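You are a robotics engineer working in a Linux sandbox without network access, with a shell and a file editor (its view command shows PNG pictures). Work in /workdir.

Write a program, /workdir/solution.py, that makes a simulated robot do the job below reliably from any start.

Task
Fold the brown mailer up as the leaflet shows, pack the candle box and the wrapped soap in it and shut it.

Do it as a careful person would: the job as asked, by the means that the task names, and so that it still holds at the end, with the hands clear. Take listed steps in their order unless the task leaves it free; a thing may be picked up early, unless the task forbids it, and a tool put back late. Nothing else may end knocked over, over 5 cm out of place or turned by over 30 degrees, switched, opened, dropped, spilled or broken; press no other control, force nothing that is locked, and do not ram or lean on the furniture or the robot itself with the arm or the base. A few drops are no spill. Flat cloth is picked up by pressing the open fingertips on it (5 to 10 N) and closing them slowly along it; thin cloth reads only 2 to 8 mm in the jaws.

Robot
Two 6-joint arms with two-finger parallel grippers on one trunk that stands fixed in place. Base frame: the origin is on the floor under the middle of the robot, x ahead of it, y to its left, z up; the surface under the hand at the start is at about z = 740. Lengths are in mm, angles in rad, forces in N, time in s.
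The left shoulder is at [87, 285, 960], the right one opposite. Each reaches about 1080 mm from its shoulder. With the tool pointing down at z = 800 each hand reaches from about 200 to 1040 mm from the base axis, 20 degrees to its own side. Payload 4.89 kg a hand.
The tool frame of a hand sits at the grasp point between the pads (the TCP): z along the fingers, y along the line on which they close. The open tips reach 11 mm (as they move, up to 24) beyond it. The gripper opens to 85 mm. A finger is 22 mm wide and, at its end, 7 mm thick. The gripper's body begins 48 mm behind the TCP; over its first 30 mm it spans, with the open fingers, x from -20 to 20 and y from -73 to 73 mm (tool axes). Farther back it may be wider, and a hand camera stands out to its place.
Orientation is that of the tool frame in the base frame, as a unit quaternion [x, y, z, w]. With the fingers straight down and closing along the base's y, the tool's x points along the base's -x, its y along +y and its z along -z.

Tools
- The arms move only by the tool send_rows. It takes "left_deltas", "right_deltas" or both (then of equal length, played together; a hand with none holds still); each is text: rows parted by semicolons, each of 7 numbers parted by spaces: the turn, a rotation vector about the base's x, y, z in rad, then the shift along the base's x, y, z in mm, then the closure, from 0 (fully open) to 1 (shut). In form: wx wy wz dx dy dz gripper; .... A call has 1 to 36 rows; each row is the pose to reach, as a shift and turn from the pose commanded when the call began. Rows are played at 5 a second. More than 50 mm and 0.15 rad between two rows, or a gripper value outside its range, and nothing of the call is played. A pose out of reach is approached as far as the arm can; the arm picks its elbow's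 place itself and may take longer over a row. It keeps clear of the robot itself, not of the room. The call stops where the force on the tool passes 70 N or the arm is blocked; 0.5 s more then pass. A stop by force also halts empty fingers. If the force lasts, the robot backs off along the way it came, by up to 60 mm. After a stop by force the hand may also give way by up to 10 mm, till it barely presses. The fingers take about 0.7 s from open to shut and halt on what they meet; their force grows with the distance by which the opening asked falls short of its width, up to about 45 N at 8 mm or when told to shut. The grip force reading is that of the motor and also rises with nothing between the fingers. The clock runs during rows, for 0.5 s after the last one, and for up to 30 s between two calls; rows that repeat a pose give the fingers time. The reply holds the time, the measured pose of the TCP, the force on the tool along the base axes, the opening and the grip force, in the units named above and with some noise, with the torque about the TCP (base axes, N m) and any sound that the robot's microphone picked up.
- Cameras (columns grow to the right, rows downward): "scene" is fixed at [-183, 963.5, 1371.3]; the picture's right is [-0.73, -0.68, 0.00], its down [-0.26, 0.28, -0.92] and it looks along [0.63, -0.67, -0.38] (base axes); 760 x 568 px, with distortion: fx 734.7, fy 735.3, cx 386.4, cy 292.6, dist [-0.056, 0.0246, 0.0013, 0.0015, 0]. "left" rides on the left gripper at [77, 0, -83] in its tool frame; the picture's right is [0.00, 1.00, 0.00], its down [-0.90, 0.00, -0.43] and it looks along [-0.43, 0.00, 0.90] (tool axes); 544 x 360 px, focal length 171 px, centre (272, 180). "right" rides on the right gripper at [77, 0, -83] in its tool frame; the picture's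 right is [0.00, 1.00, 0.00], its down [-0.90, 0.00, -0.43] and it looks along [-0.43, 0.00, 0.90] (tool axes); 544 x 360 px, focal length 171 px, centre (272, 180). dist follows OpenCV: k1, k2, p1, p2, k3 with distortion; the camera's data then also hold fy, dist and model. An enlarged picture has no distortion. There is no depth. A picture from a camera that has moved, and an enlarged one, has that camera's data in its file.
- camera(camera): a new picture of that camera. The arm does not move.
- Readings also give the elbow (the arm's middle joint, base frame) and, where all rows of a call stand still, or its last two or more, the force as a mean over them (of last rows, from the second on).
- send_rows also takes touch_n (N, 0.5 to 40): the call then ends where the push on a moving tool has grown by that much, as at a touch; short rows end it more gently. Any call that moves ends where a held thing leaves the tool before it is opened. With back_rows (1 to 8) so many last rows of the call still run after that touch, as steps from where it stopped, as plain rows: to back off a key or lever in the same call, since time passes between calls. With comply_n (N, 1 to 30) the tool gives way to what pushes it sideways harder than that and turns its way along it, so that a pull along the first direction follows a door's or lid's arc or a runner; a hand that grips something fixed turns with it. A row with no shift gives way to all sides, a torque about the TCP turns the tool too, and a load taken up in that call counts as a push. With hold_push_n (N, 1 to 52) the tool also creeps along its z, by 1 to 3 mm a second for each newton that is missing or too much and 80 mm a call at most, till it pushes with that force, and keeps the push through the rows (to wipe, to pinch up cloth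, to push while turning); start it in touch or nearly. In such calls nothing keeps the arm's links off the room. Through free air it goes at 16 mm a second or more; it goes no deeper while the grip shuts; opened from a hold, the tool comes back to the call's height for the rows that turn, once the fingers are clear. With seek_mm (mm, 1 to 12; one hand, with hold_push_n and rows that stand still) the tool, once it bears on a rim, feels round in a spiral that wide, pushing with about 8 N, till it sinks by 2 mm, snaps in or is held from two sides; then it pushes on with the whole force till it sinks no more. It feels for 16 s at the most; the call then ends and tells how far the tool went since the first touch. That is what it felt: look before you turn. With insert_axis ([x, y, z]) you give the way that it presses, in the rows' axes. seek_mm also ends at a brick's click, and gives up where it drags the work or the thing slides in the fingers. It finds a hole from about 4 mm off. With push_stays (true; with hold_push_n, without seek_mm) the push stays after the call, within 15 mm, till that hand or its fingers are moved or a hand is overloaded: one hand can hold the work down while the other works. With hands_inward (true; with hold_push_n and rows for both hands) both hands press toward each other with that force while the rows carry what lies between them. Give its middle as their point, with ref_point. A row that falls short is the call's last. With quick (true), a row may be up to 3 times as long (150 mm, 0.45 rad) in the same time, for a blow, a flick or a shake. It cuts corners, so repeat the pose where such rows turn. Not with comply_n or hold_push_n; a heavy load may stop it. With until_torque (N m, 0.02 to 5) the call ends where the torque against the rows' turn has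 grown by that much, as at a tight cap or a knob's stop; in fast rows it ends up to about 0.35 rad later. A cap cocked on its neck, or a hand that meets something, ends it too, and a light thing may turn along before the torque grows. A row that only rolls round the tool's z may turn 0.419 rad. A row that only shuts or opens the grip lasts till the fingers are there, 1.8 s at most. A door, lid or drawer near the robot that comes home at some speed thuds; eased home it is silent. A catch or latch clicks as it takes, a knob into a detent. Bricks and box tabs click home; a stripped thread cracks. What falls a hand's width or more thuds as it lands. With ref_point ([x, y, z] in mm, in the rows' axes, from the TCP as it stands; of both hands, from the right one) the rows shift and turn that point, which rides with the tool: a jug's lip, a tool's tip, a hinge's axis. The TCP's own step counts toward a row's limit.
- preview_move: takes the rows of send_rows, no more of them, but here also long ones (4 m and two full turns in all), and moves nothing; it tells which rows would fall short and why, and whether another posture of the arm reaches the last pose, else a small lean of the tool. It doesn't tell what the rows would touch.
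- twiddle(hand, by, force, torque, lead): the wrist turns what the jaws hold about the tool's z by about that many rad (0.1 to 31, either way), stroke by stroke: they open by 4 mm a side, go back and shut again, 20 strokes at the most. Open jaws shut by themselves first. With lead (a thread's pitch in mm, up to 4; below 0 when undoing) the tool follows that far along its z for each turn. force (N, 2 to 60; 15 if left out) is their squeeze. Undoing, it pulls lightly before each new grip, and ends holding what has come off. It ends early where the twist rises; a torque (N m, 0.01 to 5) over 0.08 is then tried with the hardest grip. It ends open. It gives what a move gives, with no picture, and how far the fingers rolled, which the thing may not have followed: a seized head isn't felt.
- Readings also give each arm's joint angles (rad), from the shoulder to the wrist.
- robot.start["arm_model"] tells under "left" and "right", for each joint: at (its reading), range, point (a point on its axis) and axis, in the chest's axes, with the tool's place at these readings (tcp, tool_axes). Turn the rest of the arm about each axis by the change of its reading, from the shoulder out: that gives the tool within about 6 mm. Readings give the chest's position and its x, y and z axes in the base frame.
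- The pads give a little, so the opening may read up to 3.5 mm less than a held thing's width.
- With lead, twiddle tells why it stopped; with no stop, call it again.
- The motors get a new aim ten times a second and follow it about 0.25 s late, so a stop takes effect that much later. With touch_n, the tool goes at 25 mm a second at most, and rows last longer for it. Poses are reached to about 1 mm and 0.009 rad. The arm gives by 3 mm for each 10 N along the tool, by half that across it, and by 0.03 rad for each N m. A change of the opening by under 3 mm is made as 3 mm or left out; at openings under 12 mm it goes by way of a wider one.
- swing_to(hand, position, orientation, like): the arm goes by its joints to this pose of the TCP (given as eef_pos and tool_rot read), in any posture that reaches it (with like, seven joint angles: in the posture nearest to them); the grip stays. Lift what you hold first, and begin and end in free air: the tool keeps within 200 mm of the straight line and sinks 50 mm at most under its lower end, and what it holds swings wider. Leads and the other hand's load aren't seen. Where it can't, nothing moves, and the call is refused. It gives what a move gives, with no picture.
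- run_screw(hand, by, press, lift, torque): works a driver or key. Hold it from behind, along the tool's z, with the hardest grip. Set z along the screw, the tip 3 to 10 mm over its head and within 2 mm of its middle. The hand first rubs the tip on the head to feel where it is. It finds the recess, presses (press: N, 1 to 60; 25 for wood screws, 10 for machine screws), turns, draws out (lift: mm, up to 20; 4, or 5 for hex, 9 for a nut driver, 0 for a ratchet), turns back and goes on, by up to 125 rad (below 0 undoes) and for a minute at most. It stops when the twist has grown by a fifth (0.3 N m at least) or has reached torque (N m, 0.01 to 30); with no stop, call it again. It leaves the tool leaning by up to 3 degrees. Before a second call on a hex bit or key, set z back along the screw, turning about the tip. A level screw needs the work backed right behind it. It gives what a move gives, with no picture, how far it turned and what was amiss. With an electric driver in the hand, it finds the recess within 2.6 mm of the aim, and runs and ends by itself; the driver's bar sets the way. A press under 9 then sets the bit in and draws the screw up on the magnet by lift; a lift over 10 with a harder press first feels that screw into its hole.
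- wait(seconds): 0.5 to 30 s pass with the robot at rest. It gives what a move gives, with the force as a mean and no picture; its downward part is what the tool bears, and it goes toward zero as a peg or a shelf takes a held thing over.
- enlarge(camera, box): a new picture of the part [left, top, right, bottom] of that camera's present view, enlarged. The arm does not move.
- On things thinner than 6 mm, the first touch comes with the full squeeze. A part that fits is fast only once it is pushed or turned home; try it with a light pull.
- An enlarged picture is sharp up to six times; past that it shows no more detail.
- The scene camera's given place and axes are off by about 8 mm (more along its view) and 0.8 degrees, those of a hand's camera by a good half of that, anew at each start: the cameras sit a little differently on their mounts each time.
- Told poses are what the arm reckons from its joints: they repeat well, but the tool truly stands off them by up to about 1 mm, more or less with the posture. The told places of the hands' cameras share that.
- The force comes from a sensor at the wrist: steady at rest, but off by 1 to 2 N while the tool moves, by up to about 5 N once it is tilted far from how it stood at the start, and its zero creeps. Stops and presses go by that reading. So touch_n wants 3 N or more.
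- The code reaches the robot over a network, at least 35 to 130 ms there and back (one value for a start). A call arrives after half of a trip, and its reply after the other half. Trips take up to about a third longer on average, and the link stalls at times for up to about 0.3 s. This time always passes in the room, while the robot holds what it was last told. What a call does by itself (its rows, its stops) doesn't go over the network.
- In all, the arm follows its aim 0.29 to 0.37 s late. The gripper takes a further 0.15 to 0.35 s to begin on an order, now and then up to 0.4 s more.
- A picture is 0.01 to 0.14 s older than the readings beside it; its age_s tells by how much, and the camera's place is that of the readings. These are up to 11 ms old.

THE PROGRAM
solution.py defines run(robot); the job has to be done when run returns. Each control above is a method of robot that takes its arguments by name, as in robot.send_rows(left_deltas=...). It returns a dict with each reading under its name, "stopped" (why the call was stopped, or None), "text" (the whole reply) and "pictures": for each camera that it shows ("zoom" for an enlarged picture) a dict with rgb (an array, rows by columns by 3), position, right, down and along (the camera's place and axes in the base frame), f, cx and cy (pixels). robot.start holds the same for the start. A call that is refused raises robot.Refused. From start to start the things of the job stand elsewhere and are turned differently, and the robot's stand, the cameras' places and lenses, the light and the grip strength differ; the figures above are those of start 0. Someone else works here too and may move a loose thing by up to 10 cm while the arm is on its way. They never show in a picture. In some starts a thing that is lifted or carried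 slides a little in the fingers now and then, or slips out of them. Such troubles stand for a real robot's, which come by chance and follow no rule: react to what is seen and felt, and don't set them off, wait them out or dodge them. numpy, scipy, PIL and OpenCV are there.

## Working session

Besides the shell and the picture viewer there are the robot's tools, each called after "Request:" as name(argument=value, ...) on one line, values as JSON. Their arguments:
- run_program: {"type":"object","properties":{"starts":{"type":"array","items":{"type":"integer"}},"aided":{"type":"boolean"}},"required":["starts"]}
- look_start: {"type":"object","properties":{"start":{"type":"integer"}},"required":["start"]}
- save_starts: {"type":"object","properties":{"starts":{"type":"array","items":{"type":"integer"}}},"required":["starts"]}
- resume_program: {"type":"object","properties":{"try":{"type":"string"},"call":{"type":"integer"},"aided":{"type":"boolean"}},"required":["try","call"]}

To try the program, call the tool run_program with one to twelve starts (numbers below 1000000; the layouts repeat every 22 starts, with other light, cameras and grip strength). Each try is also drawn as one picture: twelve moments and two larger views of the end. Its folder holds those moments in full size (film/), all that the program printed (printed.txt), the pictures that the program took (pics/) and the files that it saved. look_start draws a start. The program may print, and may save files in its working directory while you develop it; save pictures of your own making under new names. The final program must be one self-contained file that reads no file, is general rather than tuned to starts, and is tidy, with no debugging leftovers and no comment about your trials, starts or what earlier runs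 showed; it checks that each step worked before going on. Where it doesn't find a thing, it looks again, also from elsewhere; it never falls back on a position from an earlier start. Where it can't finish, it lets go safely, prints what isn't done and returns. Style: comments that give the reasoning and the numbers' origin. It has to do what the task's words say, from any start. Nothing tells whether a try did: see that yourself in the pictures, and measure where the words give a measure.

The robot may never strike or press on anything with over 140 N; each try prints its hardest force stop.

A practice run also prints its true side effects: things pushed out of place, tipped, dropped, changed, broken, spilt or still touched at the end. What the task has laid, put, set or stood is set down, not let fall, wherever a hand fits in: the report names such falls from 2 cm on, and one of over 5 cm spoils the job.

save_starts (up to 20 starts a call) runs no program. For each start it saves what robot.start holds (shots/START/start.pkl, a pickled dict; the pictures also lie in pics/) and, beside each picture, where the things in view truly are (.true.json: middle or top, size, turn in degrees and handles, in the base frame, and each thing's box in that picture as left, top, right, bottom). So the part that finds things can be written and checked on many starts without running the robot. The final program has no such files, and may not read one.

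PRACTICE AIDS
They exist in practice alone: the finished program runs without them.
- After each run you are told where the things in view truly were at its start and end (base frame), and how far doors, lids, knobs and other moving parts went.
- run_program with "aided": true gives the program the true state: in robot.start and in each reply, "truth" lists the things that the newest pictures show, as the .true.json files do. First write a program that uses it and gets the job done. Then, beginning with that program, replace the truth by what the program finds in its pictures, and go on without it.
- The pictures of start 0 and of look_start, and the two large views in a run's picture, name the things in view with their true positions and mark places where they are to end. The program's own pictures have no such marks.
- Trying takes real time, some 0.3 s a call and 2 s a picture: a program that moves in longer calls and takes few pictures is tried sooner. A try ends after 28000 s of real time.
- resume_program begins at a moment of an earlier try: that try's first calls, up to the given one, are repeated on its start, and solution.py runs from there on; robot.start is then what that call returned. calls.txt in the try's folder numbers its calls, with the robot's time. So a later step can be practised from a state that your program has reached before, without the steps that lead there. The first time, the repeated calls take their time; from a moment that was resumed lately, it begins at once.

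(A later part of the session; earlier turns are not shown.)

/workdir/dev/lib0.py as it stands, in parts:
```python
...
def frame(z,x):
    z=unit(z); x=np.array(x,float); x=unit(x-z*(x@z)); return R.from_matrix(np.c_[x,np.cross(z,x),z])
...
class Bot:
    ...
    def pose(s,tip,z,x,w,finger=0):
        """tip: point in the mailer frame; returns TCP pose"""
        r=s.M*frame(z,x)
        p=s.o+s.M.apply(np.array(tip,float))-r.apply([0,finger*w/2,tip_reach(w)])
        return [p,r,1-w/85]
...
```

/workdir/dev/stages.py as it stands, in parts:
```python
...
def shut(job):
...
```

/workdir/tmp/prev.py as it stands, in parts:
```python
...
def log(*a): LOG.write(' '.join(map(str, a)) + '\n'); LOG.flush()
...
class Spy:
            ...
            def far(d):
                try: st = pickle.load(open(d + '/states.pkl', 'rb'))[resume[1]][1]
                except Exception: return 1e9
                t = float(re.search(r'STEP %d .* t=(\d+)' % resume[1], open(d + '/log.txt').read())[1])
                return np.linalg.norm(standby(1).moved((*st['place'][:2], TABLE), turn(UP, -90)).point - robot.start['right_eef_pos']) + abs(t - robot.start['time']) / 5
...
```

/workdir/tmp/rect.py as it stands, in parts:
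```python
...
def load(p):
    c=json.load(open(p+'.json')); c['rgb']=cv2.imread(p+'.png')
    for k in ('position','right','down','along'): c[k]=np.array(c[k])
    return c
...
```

View /workdir/tmp/a.png

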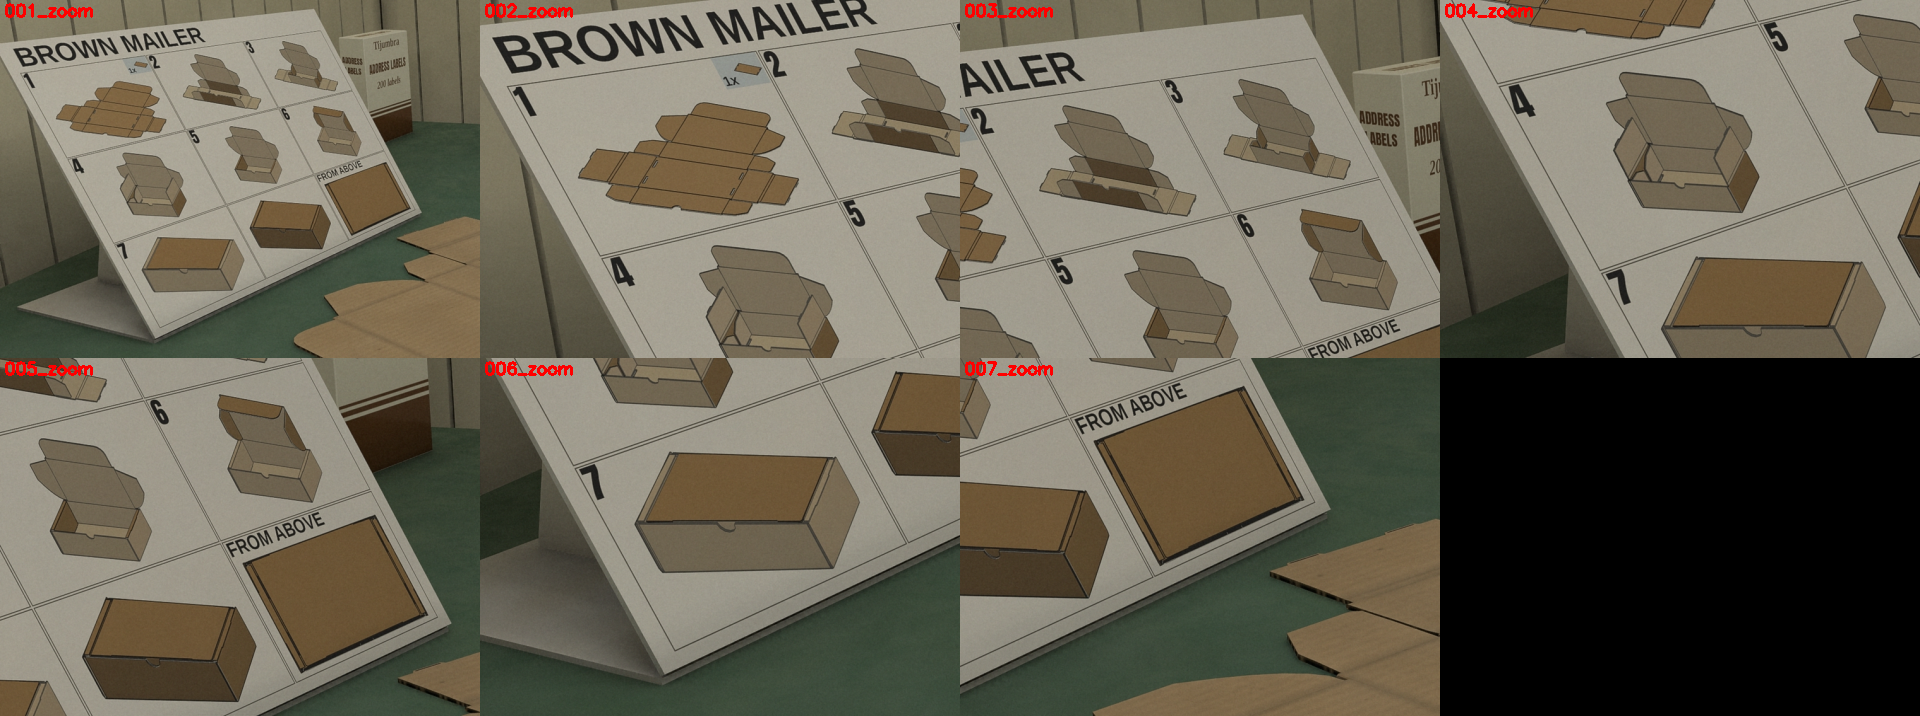

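```bash
mkdir -p /workdir/fin; cd /workdir; cat > fin/a.py <<'E'
"""Fold the brown mailer as its leaflet shows, pack the candle box and the soap in it and shut it.

The leaflet's order is kept: front and back wall, ears, double side walls, (packing,) wings and tuck flap, lid. One
hand holds the card while the other works a crease. After each step both hand cameras look at the mailer and a hinged
model is fitted to its outline: that tells where it now stands and whether the crease has taken.

Lengths are in mm, forces in N, angles in degrees. A place is (x, y, yaw) on the table, in the base frame. Most poses
are given in the mailer's frame: origin on the table under the middle of its base, x to the right, y toward the lid,
z up. The mailer is worked at a yaw of -90, with its front wall toward the robot. `side` is +1 for the right hand and
the mailer's right half, -1 for the left.

The card springs back: a crease that was bent to an angle a comes to rest near 0.55 * (a - 8). So a panel that has to
stand by itself is bent far past square.
"""
import re
from contextlib import suppress
from functools import partial
from typing import Callable, NamedTuple

import cv2
import numpy as np
from scipy.ndimage import map_coordinates
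from scipy.optimize import least_squares
from scipy.spatial.transform import Rotation

TABLE = 740.0  # height of the table top, from the robot's data
UP = np.array([0.0, 0.0, 1.0])
HAND = {1: 'right', -1: 'left'}
GOODS = {'candle box': (150, 48, 18), 'soap': (85, 52, 21)}  # measured length, width and height
TRIES = 3  # for each step


class Trouble(Exception):
    """A step did not go as planned."""


# ---- Geometry of the mailer ------------------------------------------------------------------------------------------

def unit(v):
    v = np.asarray(v, float)
    return v / np.linalg.norm(v)


def turn(axis, degrees):
    return cv2.Rodrigues(unit(axis) * np.radians(degrees))[0]


def wrapped(degrees, period=360):
    return (degrees + period / 2) % period - period / 2


def placed(points, place):
    """Points of a thing that stands at this place, in the base frame."""
    return points @ turn(UP, place[2]).T + [place[0], place[1], TABLE]


def mirrored(half):
    return half + [(-x, y) for x, y in half[::-1]]


def make_panels():
    """For each panel: its parent, a point of its crease, the crease's axis and its outline, measured on the blank.

    A side strip has three panels: the outer wall, the wall's narrow top, and the inner wall with the locking tabs.
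    """
    panels = {
        'base': (None, (0, 0), (1, 0), mirrored([(108, -61.5), (108, 61.5)])),
        'front': ('base', (0, -61.5), (-1, 0), mirrored([(105, -61.5), (105, -124)])),
        'back': ('base', (0, 61.5), (1, 0), mirrored([(105, 61.5), (105, 124.3)])),
        'lid': ('back', (0, 124.3), (1, 0), mirrored([(97, 124.3), (97, 244.1)])),
        'tuck': ('lid', (0, 244.1), (1, 0), mirrored([(92, 244.1), (92, 277), (87, 291), (73, 298)])),
    }
    ear = [(105, 63.5), (159, 63.5), (162, 66), (162, 106), (136, 119), (105, 121)]
    right = {
        'front ear': ('front', 105, [(x, -y) for x, y in ear]),
        'back ear': ('back', 105, ear),
        'outer': ('base', 108.2, [(108.2, -62.5), (171.4, -62.5), (171.4, 62.5), (108.2, 62.5)]),
        'top': ('outer', 171.4, [(171.4, -58.5), (178, -58.5), (178, 58.5), (171.4, 58.5)]),
        'inner': ('top', 178, [(178, -58.5), (238.5, -56), (238.5, 56), (178, 58.5)]),
        'wing': ('lid', 97.1, [(97.1, 126), (110, 129), (126, 140), (151, 175), (151, 215), (97.1, 236)]),
    }
    for side in (1, -1):
        for name, (parent, x, outline) in right.items():
            parent = (parent, side) if parent in right else parent
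            panels[name, side] = (parent, (side * x, 0), (0, -side), [(side * a, b) for a, b in outline])
    return panels


PANELS = make_panels()


def folded(panel, angles):
    """Rotation and shift that take a panel of the flat blank to its folded place. Creases not named are flat."""
    parent, (x, y), (ax, ay), _ = PANELS[panel]
    if parent is None:
        return np.eye(3), np.zeros(3)
    rot, shift = folded(parent, angles)
    own, pivot = turn((ax, ay, 0), angles.get(panel, 0)), np.array([x, y, 1.5])  # in the middle of the 3 mm card
    return rot @ own, shift + rot @ (pivot - own @ pivot)


def spot(panel, angles, x, y, z=1.5):
    """Where a point of the flat blank is once it is folded. z = 0 is the underside, which becomes the outside."""
    rot, shift = folded(panel, angles)
    return rot @ [x, y, z] + shift


def outward(panel, angles):
    return -folded(panel, angles)[0][:, 2]


def slab(outline, height):
    return np.array([(x, y, z) for z in (0, height) for x, y in outline], float)


def cuboid(length, width, height):
    return slab(mirrored([(length / 2, -width / 2), (length / 2, width / 2)]), height)


SLABS = {panel: slab(outline, 3) for panel, (*_, outline) in PANELS.items()}


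def mailer_solids(angles):
    """Corners of each panel, with the creases at these angles."""
    return [SLABS[panel] @ rot.T + shift for panel in PANELS for rot, shift in [folded(panel, angles)]]


# ---- Geometry of the hands -------------------------------------------------------------------------------------------

def shoulder(side):
    """Where the arm's upright first axis stands. With the tool pointing down, a hand reaches 925 from there."""
    return np.array([60.0, -side * 420])


def tip_reach(width):
    """How far the fingertips lie beyond the TCP: they swing on 57.5 mm links, from 11 when open to 24 when shut."""
    return np.sqrt(57.5 ** 2 - (width / 2 - 5.5) ** 2) - 33.0


def axes(z, x):
    z = unit(z)
    x = unit(np.asarray(x, float) - z * (z @ x))
    return np.column_stack([x, np.cross(z, x), z])


def aim(side, lean, toward, camera):
    """Axes of a hand that points down with its camera at one azimuth, and whose wrist then leans toward another.

    Azimuth 0 is the hand's own side, 90 the lid and -90 the robot. The fingers close across the camera's azimuth.
    """
    def way(azimuth):
        return np.array([side * np.cos(np.radians(azimuth)), np.sin(np.radians(azimuth)), 0.0])

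    return turn(np.cross(UP, way(toward)), lean) @ axes(-UP, way(camera))


class Pose:
    """A hand's TCP, axes and opening."""

    def __init__(self, point, rot, width):
        self.point, self.rot, self.width = np.array(point, float), rot, float(width)

    def moved(self, shift=(0, 0, 0), rot=np.eye(3), about=(0, 0, 0), width=None):
        point = rot @ (self.point - about) + about + np.asarray(shift, float)
        return Pose(point, rot @ self.rot, self.width if width is None else width)

    def backed(self, by, width=None):
        return self.moved(-by * self.rot[:, 2], width=width)

    def tip(self):
        return self.point + self.rot[:, 2] * tip_reach(self.width)


def tips_at(point, rot, width, finger=None):
    """Pose with the middle between the fingertips at point, or the inner edge of the tip that lies toward `finger`."""
    y = 0 if finger is None else np.sign(rot[:, 1] @ finger) * width / 2
    return Pose(np.asarray(point, float) - rot @ [0, y, tip_reach(width)], rot, width)


def rod_at(point, normal, rot):
    """Shut fingers whose nearest corner touches the face with this outward normal at point.

    A finger is 22 wide and 7 thick at its end; 7 farther up its back is 15 wide and 13.2 from the pad.
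    """
    x, y, z = np.asarray(normal) @ rot
    clear = max(11 * abs(x) + 7 * abs(y), 7.5 * abs(x) + 13.2 * abs(y) + 7 * z)
    return tips_at(point + clear * np.asarray(normal), rot, 0)


def finger_at(point, normal, rot, width, finger):
    """The same for one open finger, the one toward `finger`."""
    x, y, z = np.asarray(normal) @ rot
    y *= -np.sign(rot[:, 1] @ finger)
    clear = max(11 * abs(x) + max(0, 7 * y), 7.5 * abs(x) + 13.2 * y + 7 * z)
    return tips_at(point + clear * np.asarray(normal), rot, width, finger)


# ---- Pictures --------------------------------------------------------------------------------------------------------

class View:
    """A hand camera's picture, sorted by colour. `mount` corrects the camera's given place (mm) and turn (degrees)."""

    def __init__(self, picture, mount):
        self.mount = mount
        self.focal, self.centre = picture['f'], np.array([picture['cx'], picture['cy']]) - 0.5
        self.position = np.array(picture['position'], float)
        self.axes = np.column_stack([picture[k] for k in ('right', 'down', 'along')]).astype(float)
        # Colours are log ratios to green, counted from those of the green table: that cancels brightness and cast.
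        rgb = cv2.GaussianBlur(picture['rgb'].astype(np.float32), (0, 0), 0.7) + 2
        red, blue = np.log(rgb[..., 0] / rgb[..., 1]), np.log(rgb[..., 2] / rgb[..., 1])
        lit = rgb.max(axis=2) > 30
        green = lit & (red < -0.1) & (blue < -0.1)
        if green.sum() < 500:
            raise Trouble('the table is not in view')
        table_red = np.median(red[green])
        red, blue = red - table_red, blue - np.median(blue[green])
        # As (red, blue), card is (0.39, -0.12) and the soap's violet has both above 0.3. The candle box is
        # (0.36, -0.8); glare pales it to (0.33, -0.25), which card reaches only where it lies in deep shade.
        bright = rgb[..., 1] > 1.25 * np.median(rgb[green, 1])
        self.masks = {'table': lit & (red < 0.09) & (abs(blue) < 0.15),
                      'card': lit & (red > 0.27) & (-0.35 < blue) & (blue < 0.03),
                      'candle box': lit & (red > 0.2) & (blue < np.where(bright, -0.7, -1.3) * np.maximum(red, 0.32)),
                      'soap': lit & (red > 0.25) & (blue > 0.33)}
        self.borders = self.find_borders(rgb[..., 0] - np.exp(table_red + 0.17) * rgb[..., 1])

    def find_borders(self, redness):
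        """Sub-pixel points at which each thing borders on the table. Borders on the fingers tell nothing of it."""
        inside = (redness > 0).astype(np.uint8)
        points = np.argwhere(inside > cv2.erode(inside, cv2.getStructuringElement(cv2.MORPH_CROSS, (3, 3))))[::2]
        slope = np.stack(np.gradient(cv2.GaussianBlur(redness, (0, 0), 1)), axis=-1)[tuple(points.T)]
        inward = slope / (np.linalg.norm(slope, axis=1, keepdims=True) + 1e-6)

        def sample(image, t):
            return map_coordinates(image.astype(np.float32), (points + t * inward).T, order=1)

        # The area under the profile across a blurred edge tells where the sharp one lies.
        profile = np.array([sample(redness, t) for t in np.arange(-3, 2.6, 0.5)])
        share = np.clip((profile - profile[0]) / np.maximum(profile[-1] - profile[0], 1), 0, 1)
        exact = points + (2.75 - 0.5 * share.sum(axis=0))[:, None] * inward
        beside_table = sample(self.masks['table'], -3) * sample(self.masks['table'], -4.5) > 0.5
        near = {name: sample(cv2.dilate(self.masks[name].astype(np.uint8), np.ones((5, 5))), 1) > 0 for name in GOODS}
        near['card'] = (sample(self.masks['card'], 2.5) > 0.5) & ~np.any(list(near.values()), axis=0)
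        return {name: exact[beside_table & chosen, ::-1] for name, chosen in near.items()}

    def camera(self):
        return self.position + self.axes @ self.mount[:3], self.axes @ cv2.Rodrigues(np.radians(self.mount[3:]))[0]

    def pixels(self, points):
        position, rot = self.camera()
        seen = (points - position) @ rot
        return self.centre + self.focal * seen[..., :2] / np.maximum(seen[..., 2:], 10)

    def shows(self, image, points):
        """Value of an image at these points in the room; 0 where they are out of view."""
        column, row = np.moveaxis(np.rint(self.pixels(points)).astype(int), -1, 0)
        return np.pad(image, 1)[np.clip(row + 1, 0, image.shape[0] + 1), np.clip(column + 1, 0, image.shape[1] + 1)]

    def on_plane(self, pixels, z):
        position, rot = self.camera()
        rays = np.c_[(pixels - self.centre) / self.focal, np.ones(len(pixels))] @ rot.T
        return position + rays * ((z - position[2]) / np.minimum(rays[:, 2:], -0.05))

    def misfit(self, name, solids):
        """How far (px) each border point of a thing lies outside the outline of these convex solids."""
        gaps = np.full(len(self.borders[name]), np.inf)
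        for corners in np.split(self.pixels(np.vstack(solids)), np.cumsum([len(s) for s in solids[:-1]], dtype=int)):
            hull = corners[cv2.convexHull(corners.astype(np.float32), returnPoints=False)[:, 0]]
            along = np.roll(hull, -1, axis=0) - hull
            normals = along[:, ::-1] * [1, -1] / np.linalg.norm(along, axis=1, keepdims=True)
            gaps = np.minimum(gaps, (self.borders[name] @ normals.T - (hull * normals).sum(axis=1)).max(axis=1))
        return gaps


def misfits(views, name, solids, place):
    solids = [placed(s, place) for s in solids]
    return np.concatenate([view.misfit(name, solids) for view in views])


def refine(misfit, guess, spread):
    """Least squares on border points, of which some belong to other things: the tolerance narrows from 4 px to 1.

    `spread` says how far each value is likely to be from its guess; what the pictures don't show stays there.
    """
    def residuals(x, scale):
        gaps = misfit(x)
        return np.r_[gaps / np.hypot(1, gaps / scale), (x - guess) / spread]

    guess = values = np.array(guess, float)
    for scale in (4, 1):
        values = least_squares(residuals, values, args=(scale,), x_scale=spread, xtol=1e-5, ftol=1e-4, max_nfev=25).x
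    return values


def find_good(views, name, floor=0):
    """Place of a good that lies this high above the table, from the view that shows it largest; or None."""
    length, width, height = GOODS[name]
    solid = cuboid(length, width, height) + floor * UP
    most, best = 0, None
    for view in views:
        mask = cv2.morphologyEx(view.masks[name].astype(np.uint8), cv2.MORPH_CLOSE, np.ones((5, 5)))
        for contour in cv2.findContours(mask, cv2.RETR_EXTERNAL, cv2.CHAIN_APPROX_NONE)[0]:
            outline = view.on_plane(contour[:, 0], TABLE + floor + height / 2)[:, :2]
            (x, y), (a, b), yaw = cv2.minAreaRect(outline.astype(np.float32))
            # A blob counts if it is within the arms' range and of about the right size.
            if x < 1150 and abs(y) < 620 and 0.6 < max(a, b) / length < 1.6 and 0.5 < min(a, b) / width < 2:
                guess = (x, y, yaw if a > b else yaw + 90)
                place = refine(partial(misfits, [view], name, [solid]), guess, np.full(3, 15.0))
                # A good that is half hidden fits in wrong places too, so model and blob must cover each other.
                model, blob = (cv2.convexHull(points.astype(np.float32))
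                               for points in (view.pixels(placed(solid, place)), contour))
                shared = cv2.intersectConvexConvex(model, blob)[0]
                if shared > max(most, 0.7 * cv2.contourArea(model), 0.7 * cv2.contourArea(blob)):
                    most, best = shared, place
    return best


def find_edge(views):
    """The table's front edge, which runs square to x: where the green begins. Blur puts it about 6 too far."""
    xs = np.arange(300, 800, 2.0)
    cells = np.stack(np.meshgrid(xs, np.arange(-400, 401, 10), TABLE), axis=-1)[:, :, 0]
    green = np.mean([view.shows(view.masks['table'], cells) for view in views], axis=(0, 1))
    return xs[np.argmax(green > green.max() / 3)]


def search(views, solids, middle, span, step):
    """The few places on a grid at which the solids lie most on card and least on the table: the peaks over yaw."""
    mix = np.random.default_rng(0).dirichlet
    points = np.vstack([mix(np.full(len(s), 0.1), 16) @ s for s in solids])  # 16 a panel, most of them near its rim
    xs, ys, yaws = (np.arange(m - s, m + s + 1, d) for m, s, d in zip(middle, span, step))
    shifts = np.stack(np.meshgrid(xs, ys, 0), axis=-1).reshape(-1, 1, 3)
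    images = [view.masks['card'] - 1.0 * view.masks['table'] for view in views]
    scores = np.array([sum(view.shows(image, placed(points, (0, 0, yaw)) + shifts).mean(axis=1)
                           for view, image in zip(views, images)) for yaw in yaws])
    best = np.pad(scores.max(axis=1), 1, constant_values=-np.inf)
    peaks = np.flatnonzero((best[1:-1] >= best[:-2]) & (best[1:-1] > best[2:]) & (best[1:-1] > best.max() - 0.3))
    return [(*shifts[scores[k].argmax(), 0, :2], yaws[k]) for k in peaks]


def cost(views, place, angles):
    """How badly the mailer's model fits; points more than 3 px off count alike."""
    return np.minimum(misfits(views, 'card', mailer_solids(angles), place) ** 2, 9).sum()


def seen_well(views, place, angles):
    """Whether most of the card's border near the model lies on it, within the 5 px that a camera's mount may cause."""
    gaps = abs(misfits(views, 'card', mailer_solids(angles), place))
    return np.sum(gaps < 5) > max(120, 0.65 * np.sum(gaps < 25))


def fit_mailer(views, angles, place):
    """Place and crease angles that bring the model's outline onto the card's."""
    hinges = list(angles)
    x = refine(lambda x: misfits(views, 'card', mailer_solids(dict(zip(hinges, x[3:]))), x[:3]),
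               [*place, *angles.values()], np.array([30, 30, 15] + [4] * len(hinges)))
    return x[:3], dict(zip(hinges, x[3:]))


def find_mailer(views, angles, middle, span, step):
    fits = [fit_mailer(views, angles, place) for place in search(views, mailer_solids(angles), middle, span, step)]
    return min(fits, key=lambda fit: cost(views, *fit))


def measure_creases(views, angles, expected, place):
    """Find the mailer near its last place, and try each crease in question through its whole range."""
    place, angles = find_mailer(views, angles, place, (120, 120, 42), (12, 12, 6))  # things are moved by 100 at most
    for hinge, wanted in expected.items():
        angles[hinge] = min(range(-40, 121, 5),
                            key=lambda a: cost(views, place, {**angles, hinge: a}) + ((a - wanted) / 8) ** 2)
    return fit_mailer(views, angles, place)


# ---- The robot -------------------------------------------------------------------------------------------------------

class Job:
    """The robot's hands and cameras, and what is known about the things."""

    def __init__(self, robot):
        self.robot, self.reading = robot, robot.start
        self.told = {side: self.measured(side) for side in HAND}  # commanded poses, from which rows count
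        self.mounts = {side: np.zeros(6) for side in HAND}
        self.views = []  # the last pair of pictures
        self.place, self.angles = np.zeros(3), {}  # of the mailer; the base frame serves until it is found
        self.goods = {}  # their places
        self.edge = None  # x of the table's front edge
        self.load = None  # hand, name and grip of the good that is being carried
        self.holder = None  # the hand that holds the card down
        self.clicked = False

    def read(self, side, name):
        return self.reading[f'{HAND[side]}_{name}']

    def measured(self, side):
        width = self.read(side, 'grip_width')
        rot = Rotation.from_quat(self.read(side, 'tool_rot')).as_matrix()
        return Pose(self.read(side, 'eef_pos'), rot, 0 if width < 12 else min(85, width))

    def resync(self, side):
        self.told[side] = self.measured(side).moved(width=self.told[side].width)

    def at(self, side, place=None):
        """The commanded pose in the mailer's frame, or in that of `place`."""
        x, y, yaw = self.place if place is None else place
        return self.told[side].moved((-x, -y, -TABLE)).moved(rot=turn(UP, -yaw))

    def height(self, side):
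        return self.measured(side).tip()[2] - TABLE

    def push(self, side):
        return self.read(side, 'ft_force')[2]

    def holds(self, side, name):
        """The pads give, so the opening may read 3.5 less than the good's width."""
        return abs(self.read(side, 'grip_width') - GOODS[name][1]) < 4 and self.read(side, 'gripper_force') > 5

    def view(self, side):
        return View(self.robot.camera(camera=HAND[side])['pictures'][HAND[side]], self.mounts[side])

    def rows(self, side, path, step):
        """Poses from the commanded one through the path, at most `step` and 0.14 rad apart (0.15 is the limit)."""
        # A hand that bears no load stands where it is told, to 1 mm. If not, the record of that is out of date.
        if (np.linalg.norm(self.read(side, 'ft_force')) < 3
                and np.linalg.norm(self.measured(side).point - self.told[side].point) > 2.5):
            self.resync(side)
        rows = [self.told[side]]
        for b in path:
            a = rows[-1]
            swing = Rotation.from_matrix(b.rot @ a.rot.T).as_rotvec()
            count = int(max(np.linalg.norm(b.point - a.point) / step, np.linalg.norm(swing) / 0.14)) + 1
            rows += [Pose(a.point + k * (b.point - a.point), cv2.Rodrigues(k * swing)[0] @ a.rot,
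                          a.width + k * (b.width - a.width)) for k in np.arange(1, count + 1) / count]
        return rows[1:]

    def deltas(self, side, rows):
        a = self.told[side]
        numbers = [(*Rotation.from_matrix(b.rot @ a.rot.T).as_rotvec(), *(b.point - a.point),
                    np.clip(1 - b.width / 85, 0, 1)) for b in rows]
        return ';'.join(' '.join(f'{v:.4f}' for v in row) for row in numbers)

    def send(self, rows, options):
        """Play as many of the rows as a call takes (36), and see that nothing has been lost on the way."""
        try:
            self.reading = self.robot.send_rows(
                **{f'{HAND[side]}_deltas': self.deltas(side, own[:36]) for side, own in rows.items()}, **options)
        except self.robot.Refused as refusal:
            raise Trouble(f'the move was refused ({refusal})') from refusal
        text, stopped = self.reading['text'], self.reading['stopped']
        self.clicked |= 'click' in text
        stop = re.search(r'(?:stopped in|as far as the arm can:) row (\d+).*', text)
        short = re.findall(r'short by ([\d.]+) mm and ([\d.]+) rad', text)
        played = min(int(stop[1]) if stop else 36, *map(len, rows.values()))
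        for side, own in rows.items():
            self.told[side] = own[played - 1]
            if stopped or short or 'hold_push_n' in options:
                self.resync(side)
        if self.load and not self.holds(*self.load[:2]):
            raise Trouble(f'the {self.load[1]} has slipped out of the fingers')
        if self.holder and self.push(self.holder) < 12:
            raise Trouble('the holding hand has lost the card')
        if stop and 'as much as was asked' in stop[0]:
            return played, True
        if stop and 'held thing left' in stop[0]:
            played -= 1  # also said when a push on the card ends; a real loss has been caught above
        elif stopped:
            raise Trouble(stopped)
        if any(float(mm) > 15 or float(rad) > 0.2 for mm, rad in short):
            raise Trouble('a pose is out of reach')
        return played, False

    def go(self, paths, step=45, hold=0, place=None, **options):
        """Move the hands along paths given in the mailer's frame, or in that of `place`. Tells if a touch ended it.

        `step` is the way for each row of 0.2 s, and `hold` the number of rows for which the last pose is repeated.
        """
        x, y, yaw = self.place if place is None else place
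        paths = {side: [pose.moved((x, y, TABLE), turn(UP, yaw)) for pose in path + path[-1:] * hold]
                 for side, path in paths.items()}
        if self.holder in paths:
            self.holder = None
        while any(paths.values()):
            rows = {side: self.rows(side, path, step) for side, path in paths.items()}
            count = max(map(len, rows.values()))
            rows = {side: own + own[-1:] * (count - len(own)) for side, own in rows.items()}
            played, touched = self.send(rows, options)
            if touched:
                return True
            paths = {side: own[played:] for side, own in rows.items()}
        return False


# ---- Looking ---------------------------------------------------------------------------------------------------------

def standby(side):
    """Beside the mailer and above its reach, with the camera looking across it at a slant."""
    return tips_at([side * 290, -30, 210], aim(side, 15, 0, -90), 85)


def overviews(job):
    """Pairs of pictures of the whole table, from ever other places."""
    for x, y in ((680, 190), (740, 340), (600, 260)):
        job.go({s: [tips_at([s * y, 0, 290], aim(s, 10, 90, -90), 85)] for s in HAND}, hold=1, place=(x, 0, -90))
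        job.views = [job.view(side) for side in HAND]
        yield job.views


def seek_good(job, name):
    for views in overviews(job):
        place = find_good(views, name)
        if place is not None:
            return place
    raise Trouble(f'the {name} is not to be seen')


def seek_mailer(job):
    for views in overviews(job):
        place, angles = find_mailer(views, job.angles, (750, 0, 0), (300, 400, 175), (20, 20, 10))  # all within reach
        if seen_well(views, place, angles):
            return place
    raise Trouble('the mailer is not to be seen')


def survey(job):
    job.place = seek_mailer(job)
    job.edge = find_edge(job.views)
    for name in GOODS:
        place = find_good(job.views, name)
        job.goods[name] = seek_good(job, name) if place is None else place


def calibrate(job):
    """Find how the cameras sit on the hands, with the flat blank as the target.

    The mounts are off by about 5 mm and 0.5 degrees, and the folds need 2 mm. Views with the wrists turned far
    apart tell the mounts' errors from that of the blank's place.
    """
    views = []
    for point, tilt in (((190, 60, 230), (8, 180, 20)), ((150, -90, 250), (20, 0, -150)),
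                        ((290, -30, 210), (15, 0, -90))):
        job.go({s: [tips_at(np.multiply(point, (s, 1, 1)), aim(s, *tilt), 85)] for s in HAND}, hold=1)
        views += [job.view(side) for side in HAND]

    def misfit(x):
        job.mounts[1][:], job.mounts[-1][:] = x[3:9], x[9:]  # the views share these arrays
        return misfits(views, 'card', mailer_solids({}), x[:3])

    x = refine(misfit, [*job.place, *np.zeros(12)], np.array([30, 30, 15] + [5, 5, 5, 0.5, 0.5, 0.5] * 2))
    job.mounts[1][:], job.mounts[-1][:] = x[3:9], x[9:]
    job.place, job.edge = x[:3], find_edge(views[-2:])


def look(job, expected):
    """Find the mailer anew and measure the creases that were just worked, which should be at the expected angles."""
    before = {**dict.fromkeys(expected, 0), **job.angles}
    job.angles = {**before, **expected}
    if 'lid' in before:  # once it is up, any touch may have bent it
        expected = {'lid': before['lid'], **expected}
    for _ in range(2):
        job.go({side: [standby(side)] for side in HAND}, hold=1, place=(*job.place[:2], -90))
        job.views = views = [job.view(side) for side in HAND]
        # A fit that begins with the wrong shape can stay wrong, so one begins from the shape before the step.
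        taken, unchanged = (measure_creases(views, angles, expected, job.place) for angles in (job.angles, before))
        fit = unchanged if cost(views, *unchanged) < 0.7 * cost(views, *taken) else taken
        if seen_well(views, *fit):
            job.place, job.angles = fit
            return
        job.place = seek_mailer(job)
    raise Trouble('the mailer does not look as it should')
E
grep -n "Refused" -r dev/*.py old/*/*.py 2>/dev/null | head -5
```

```text
(no output)
```

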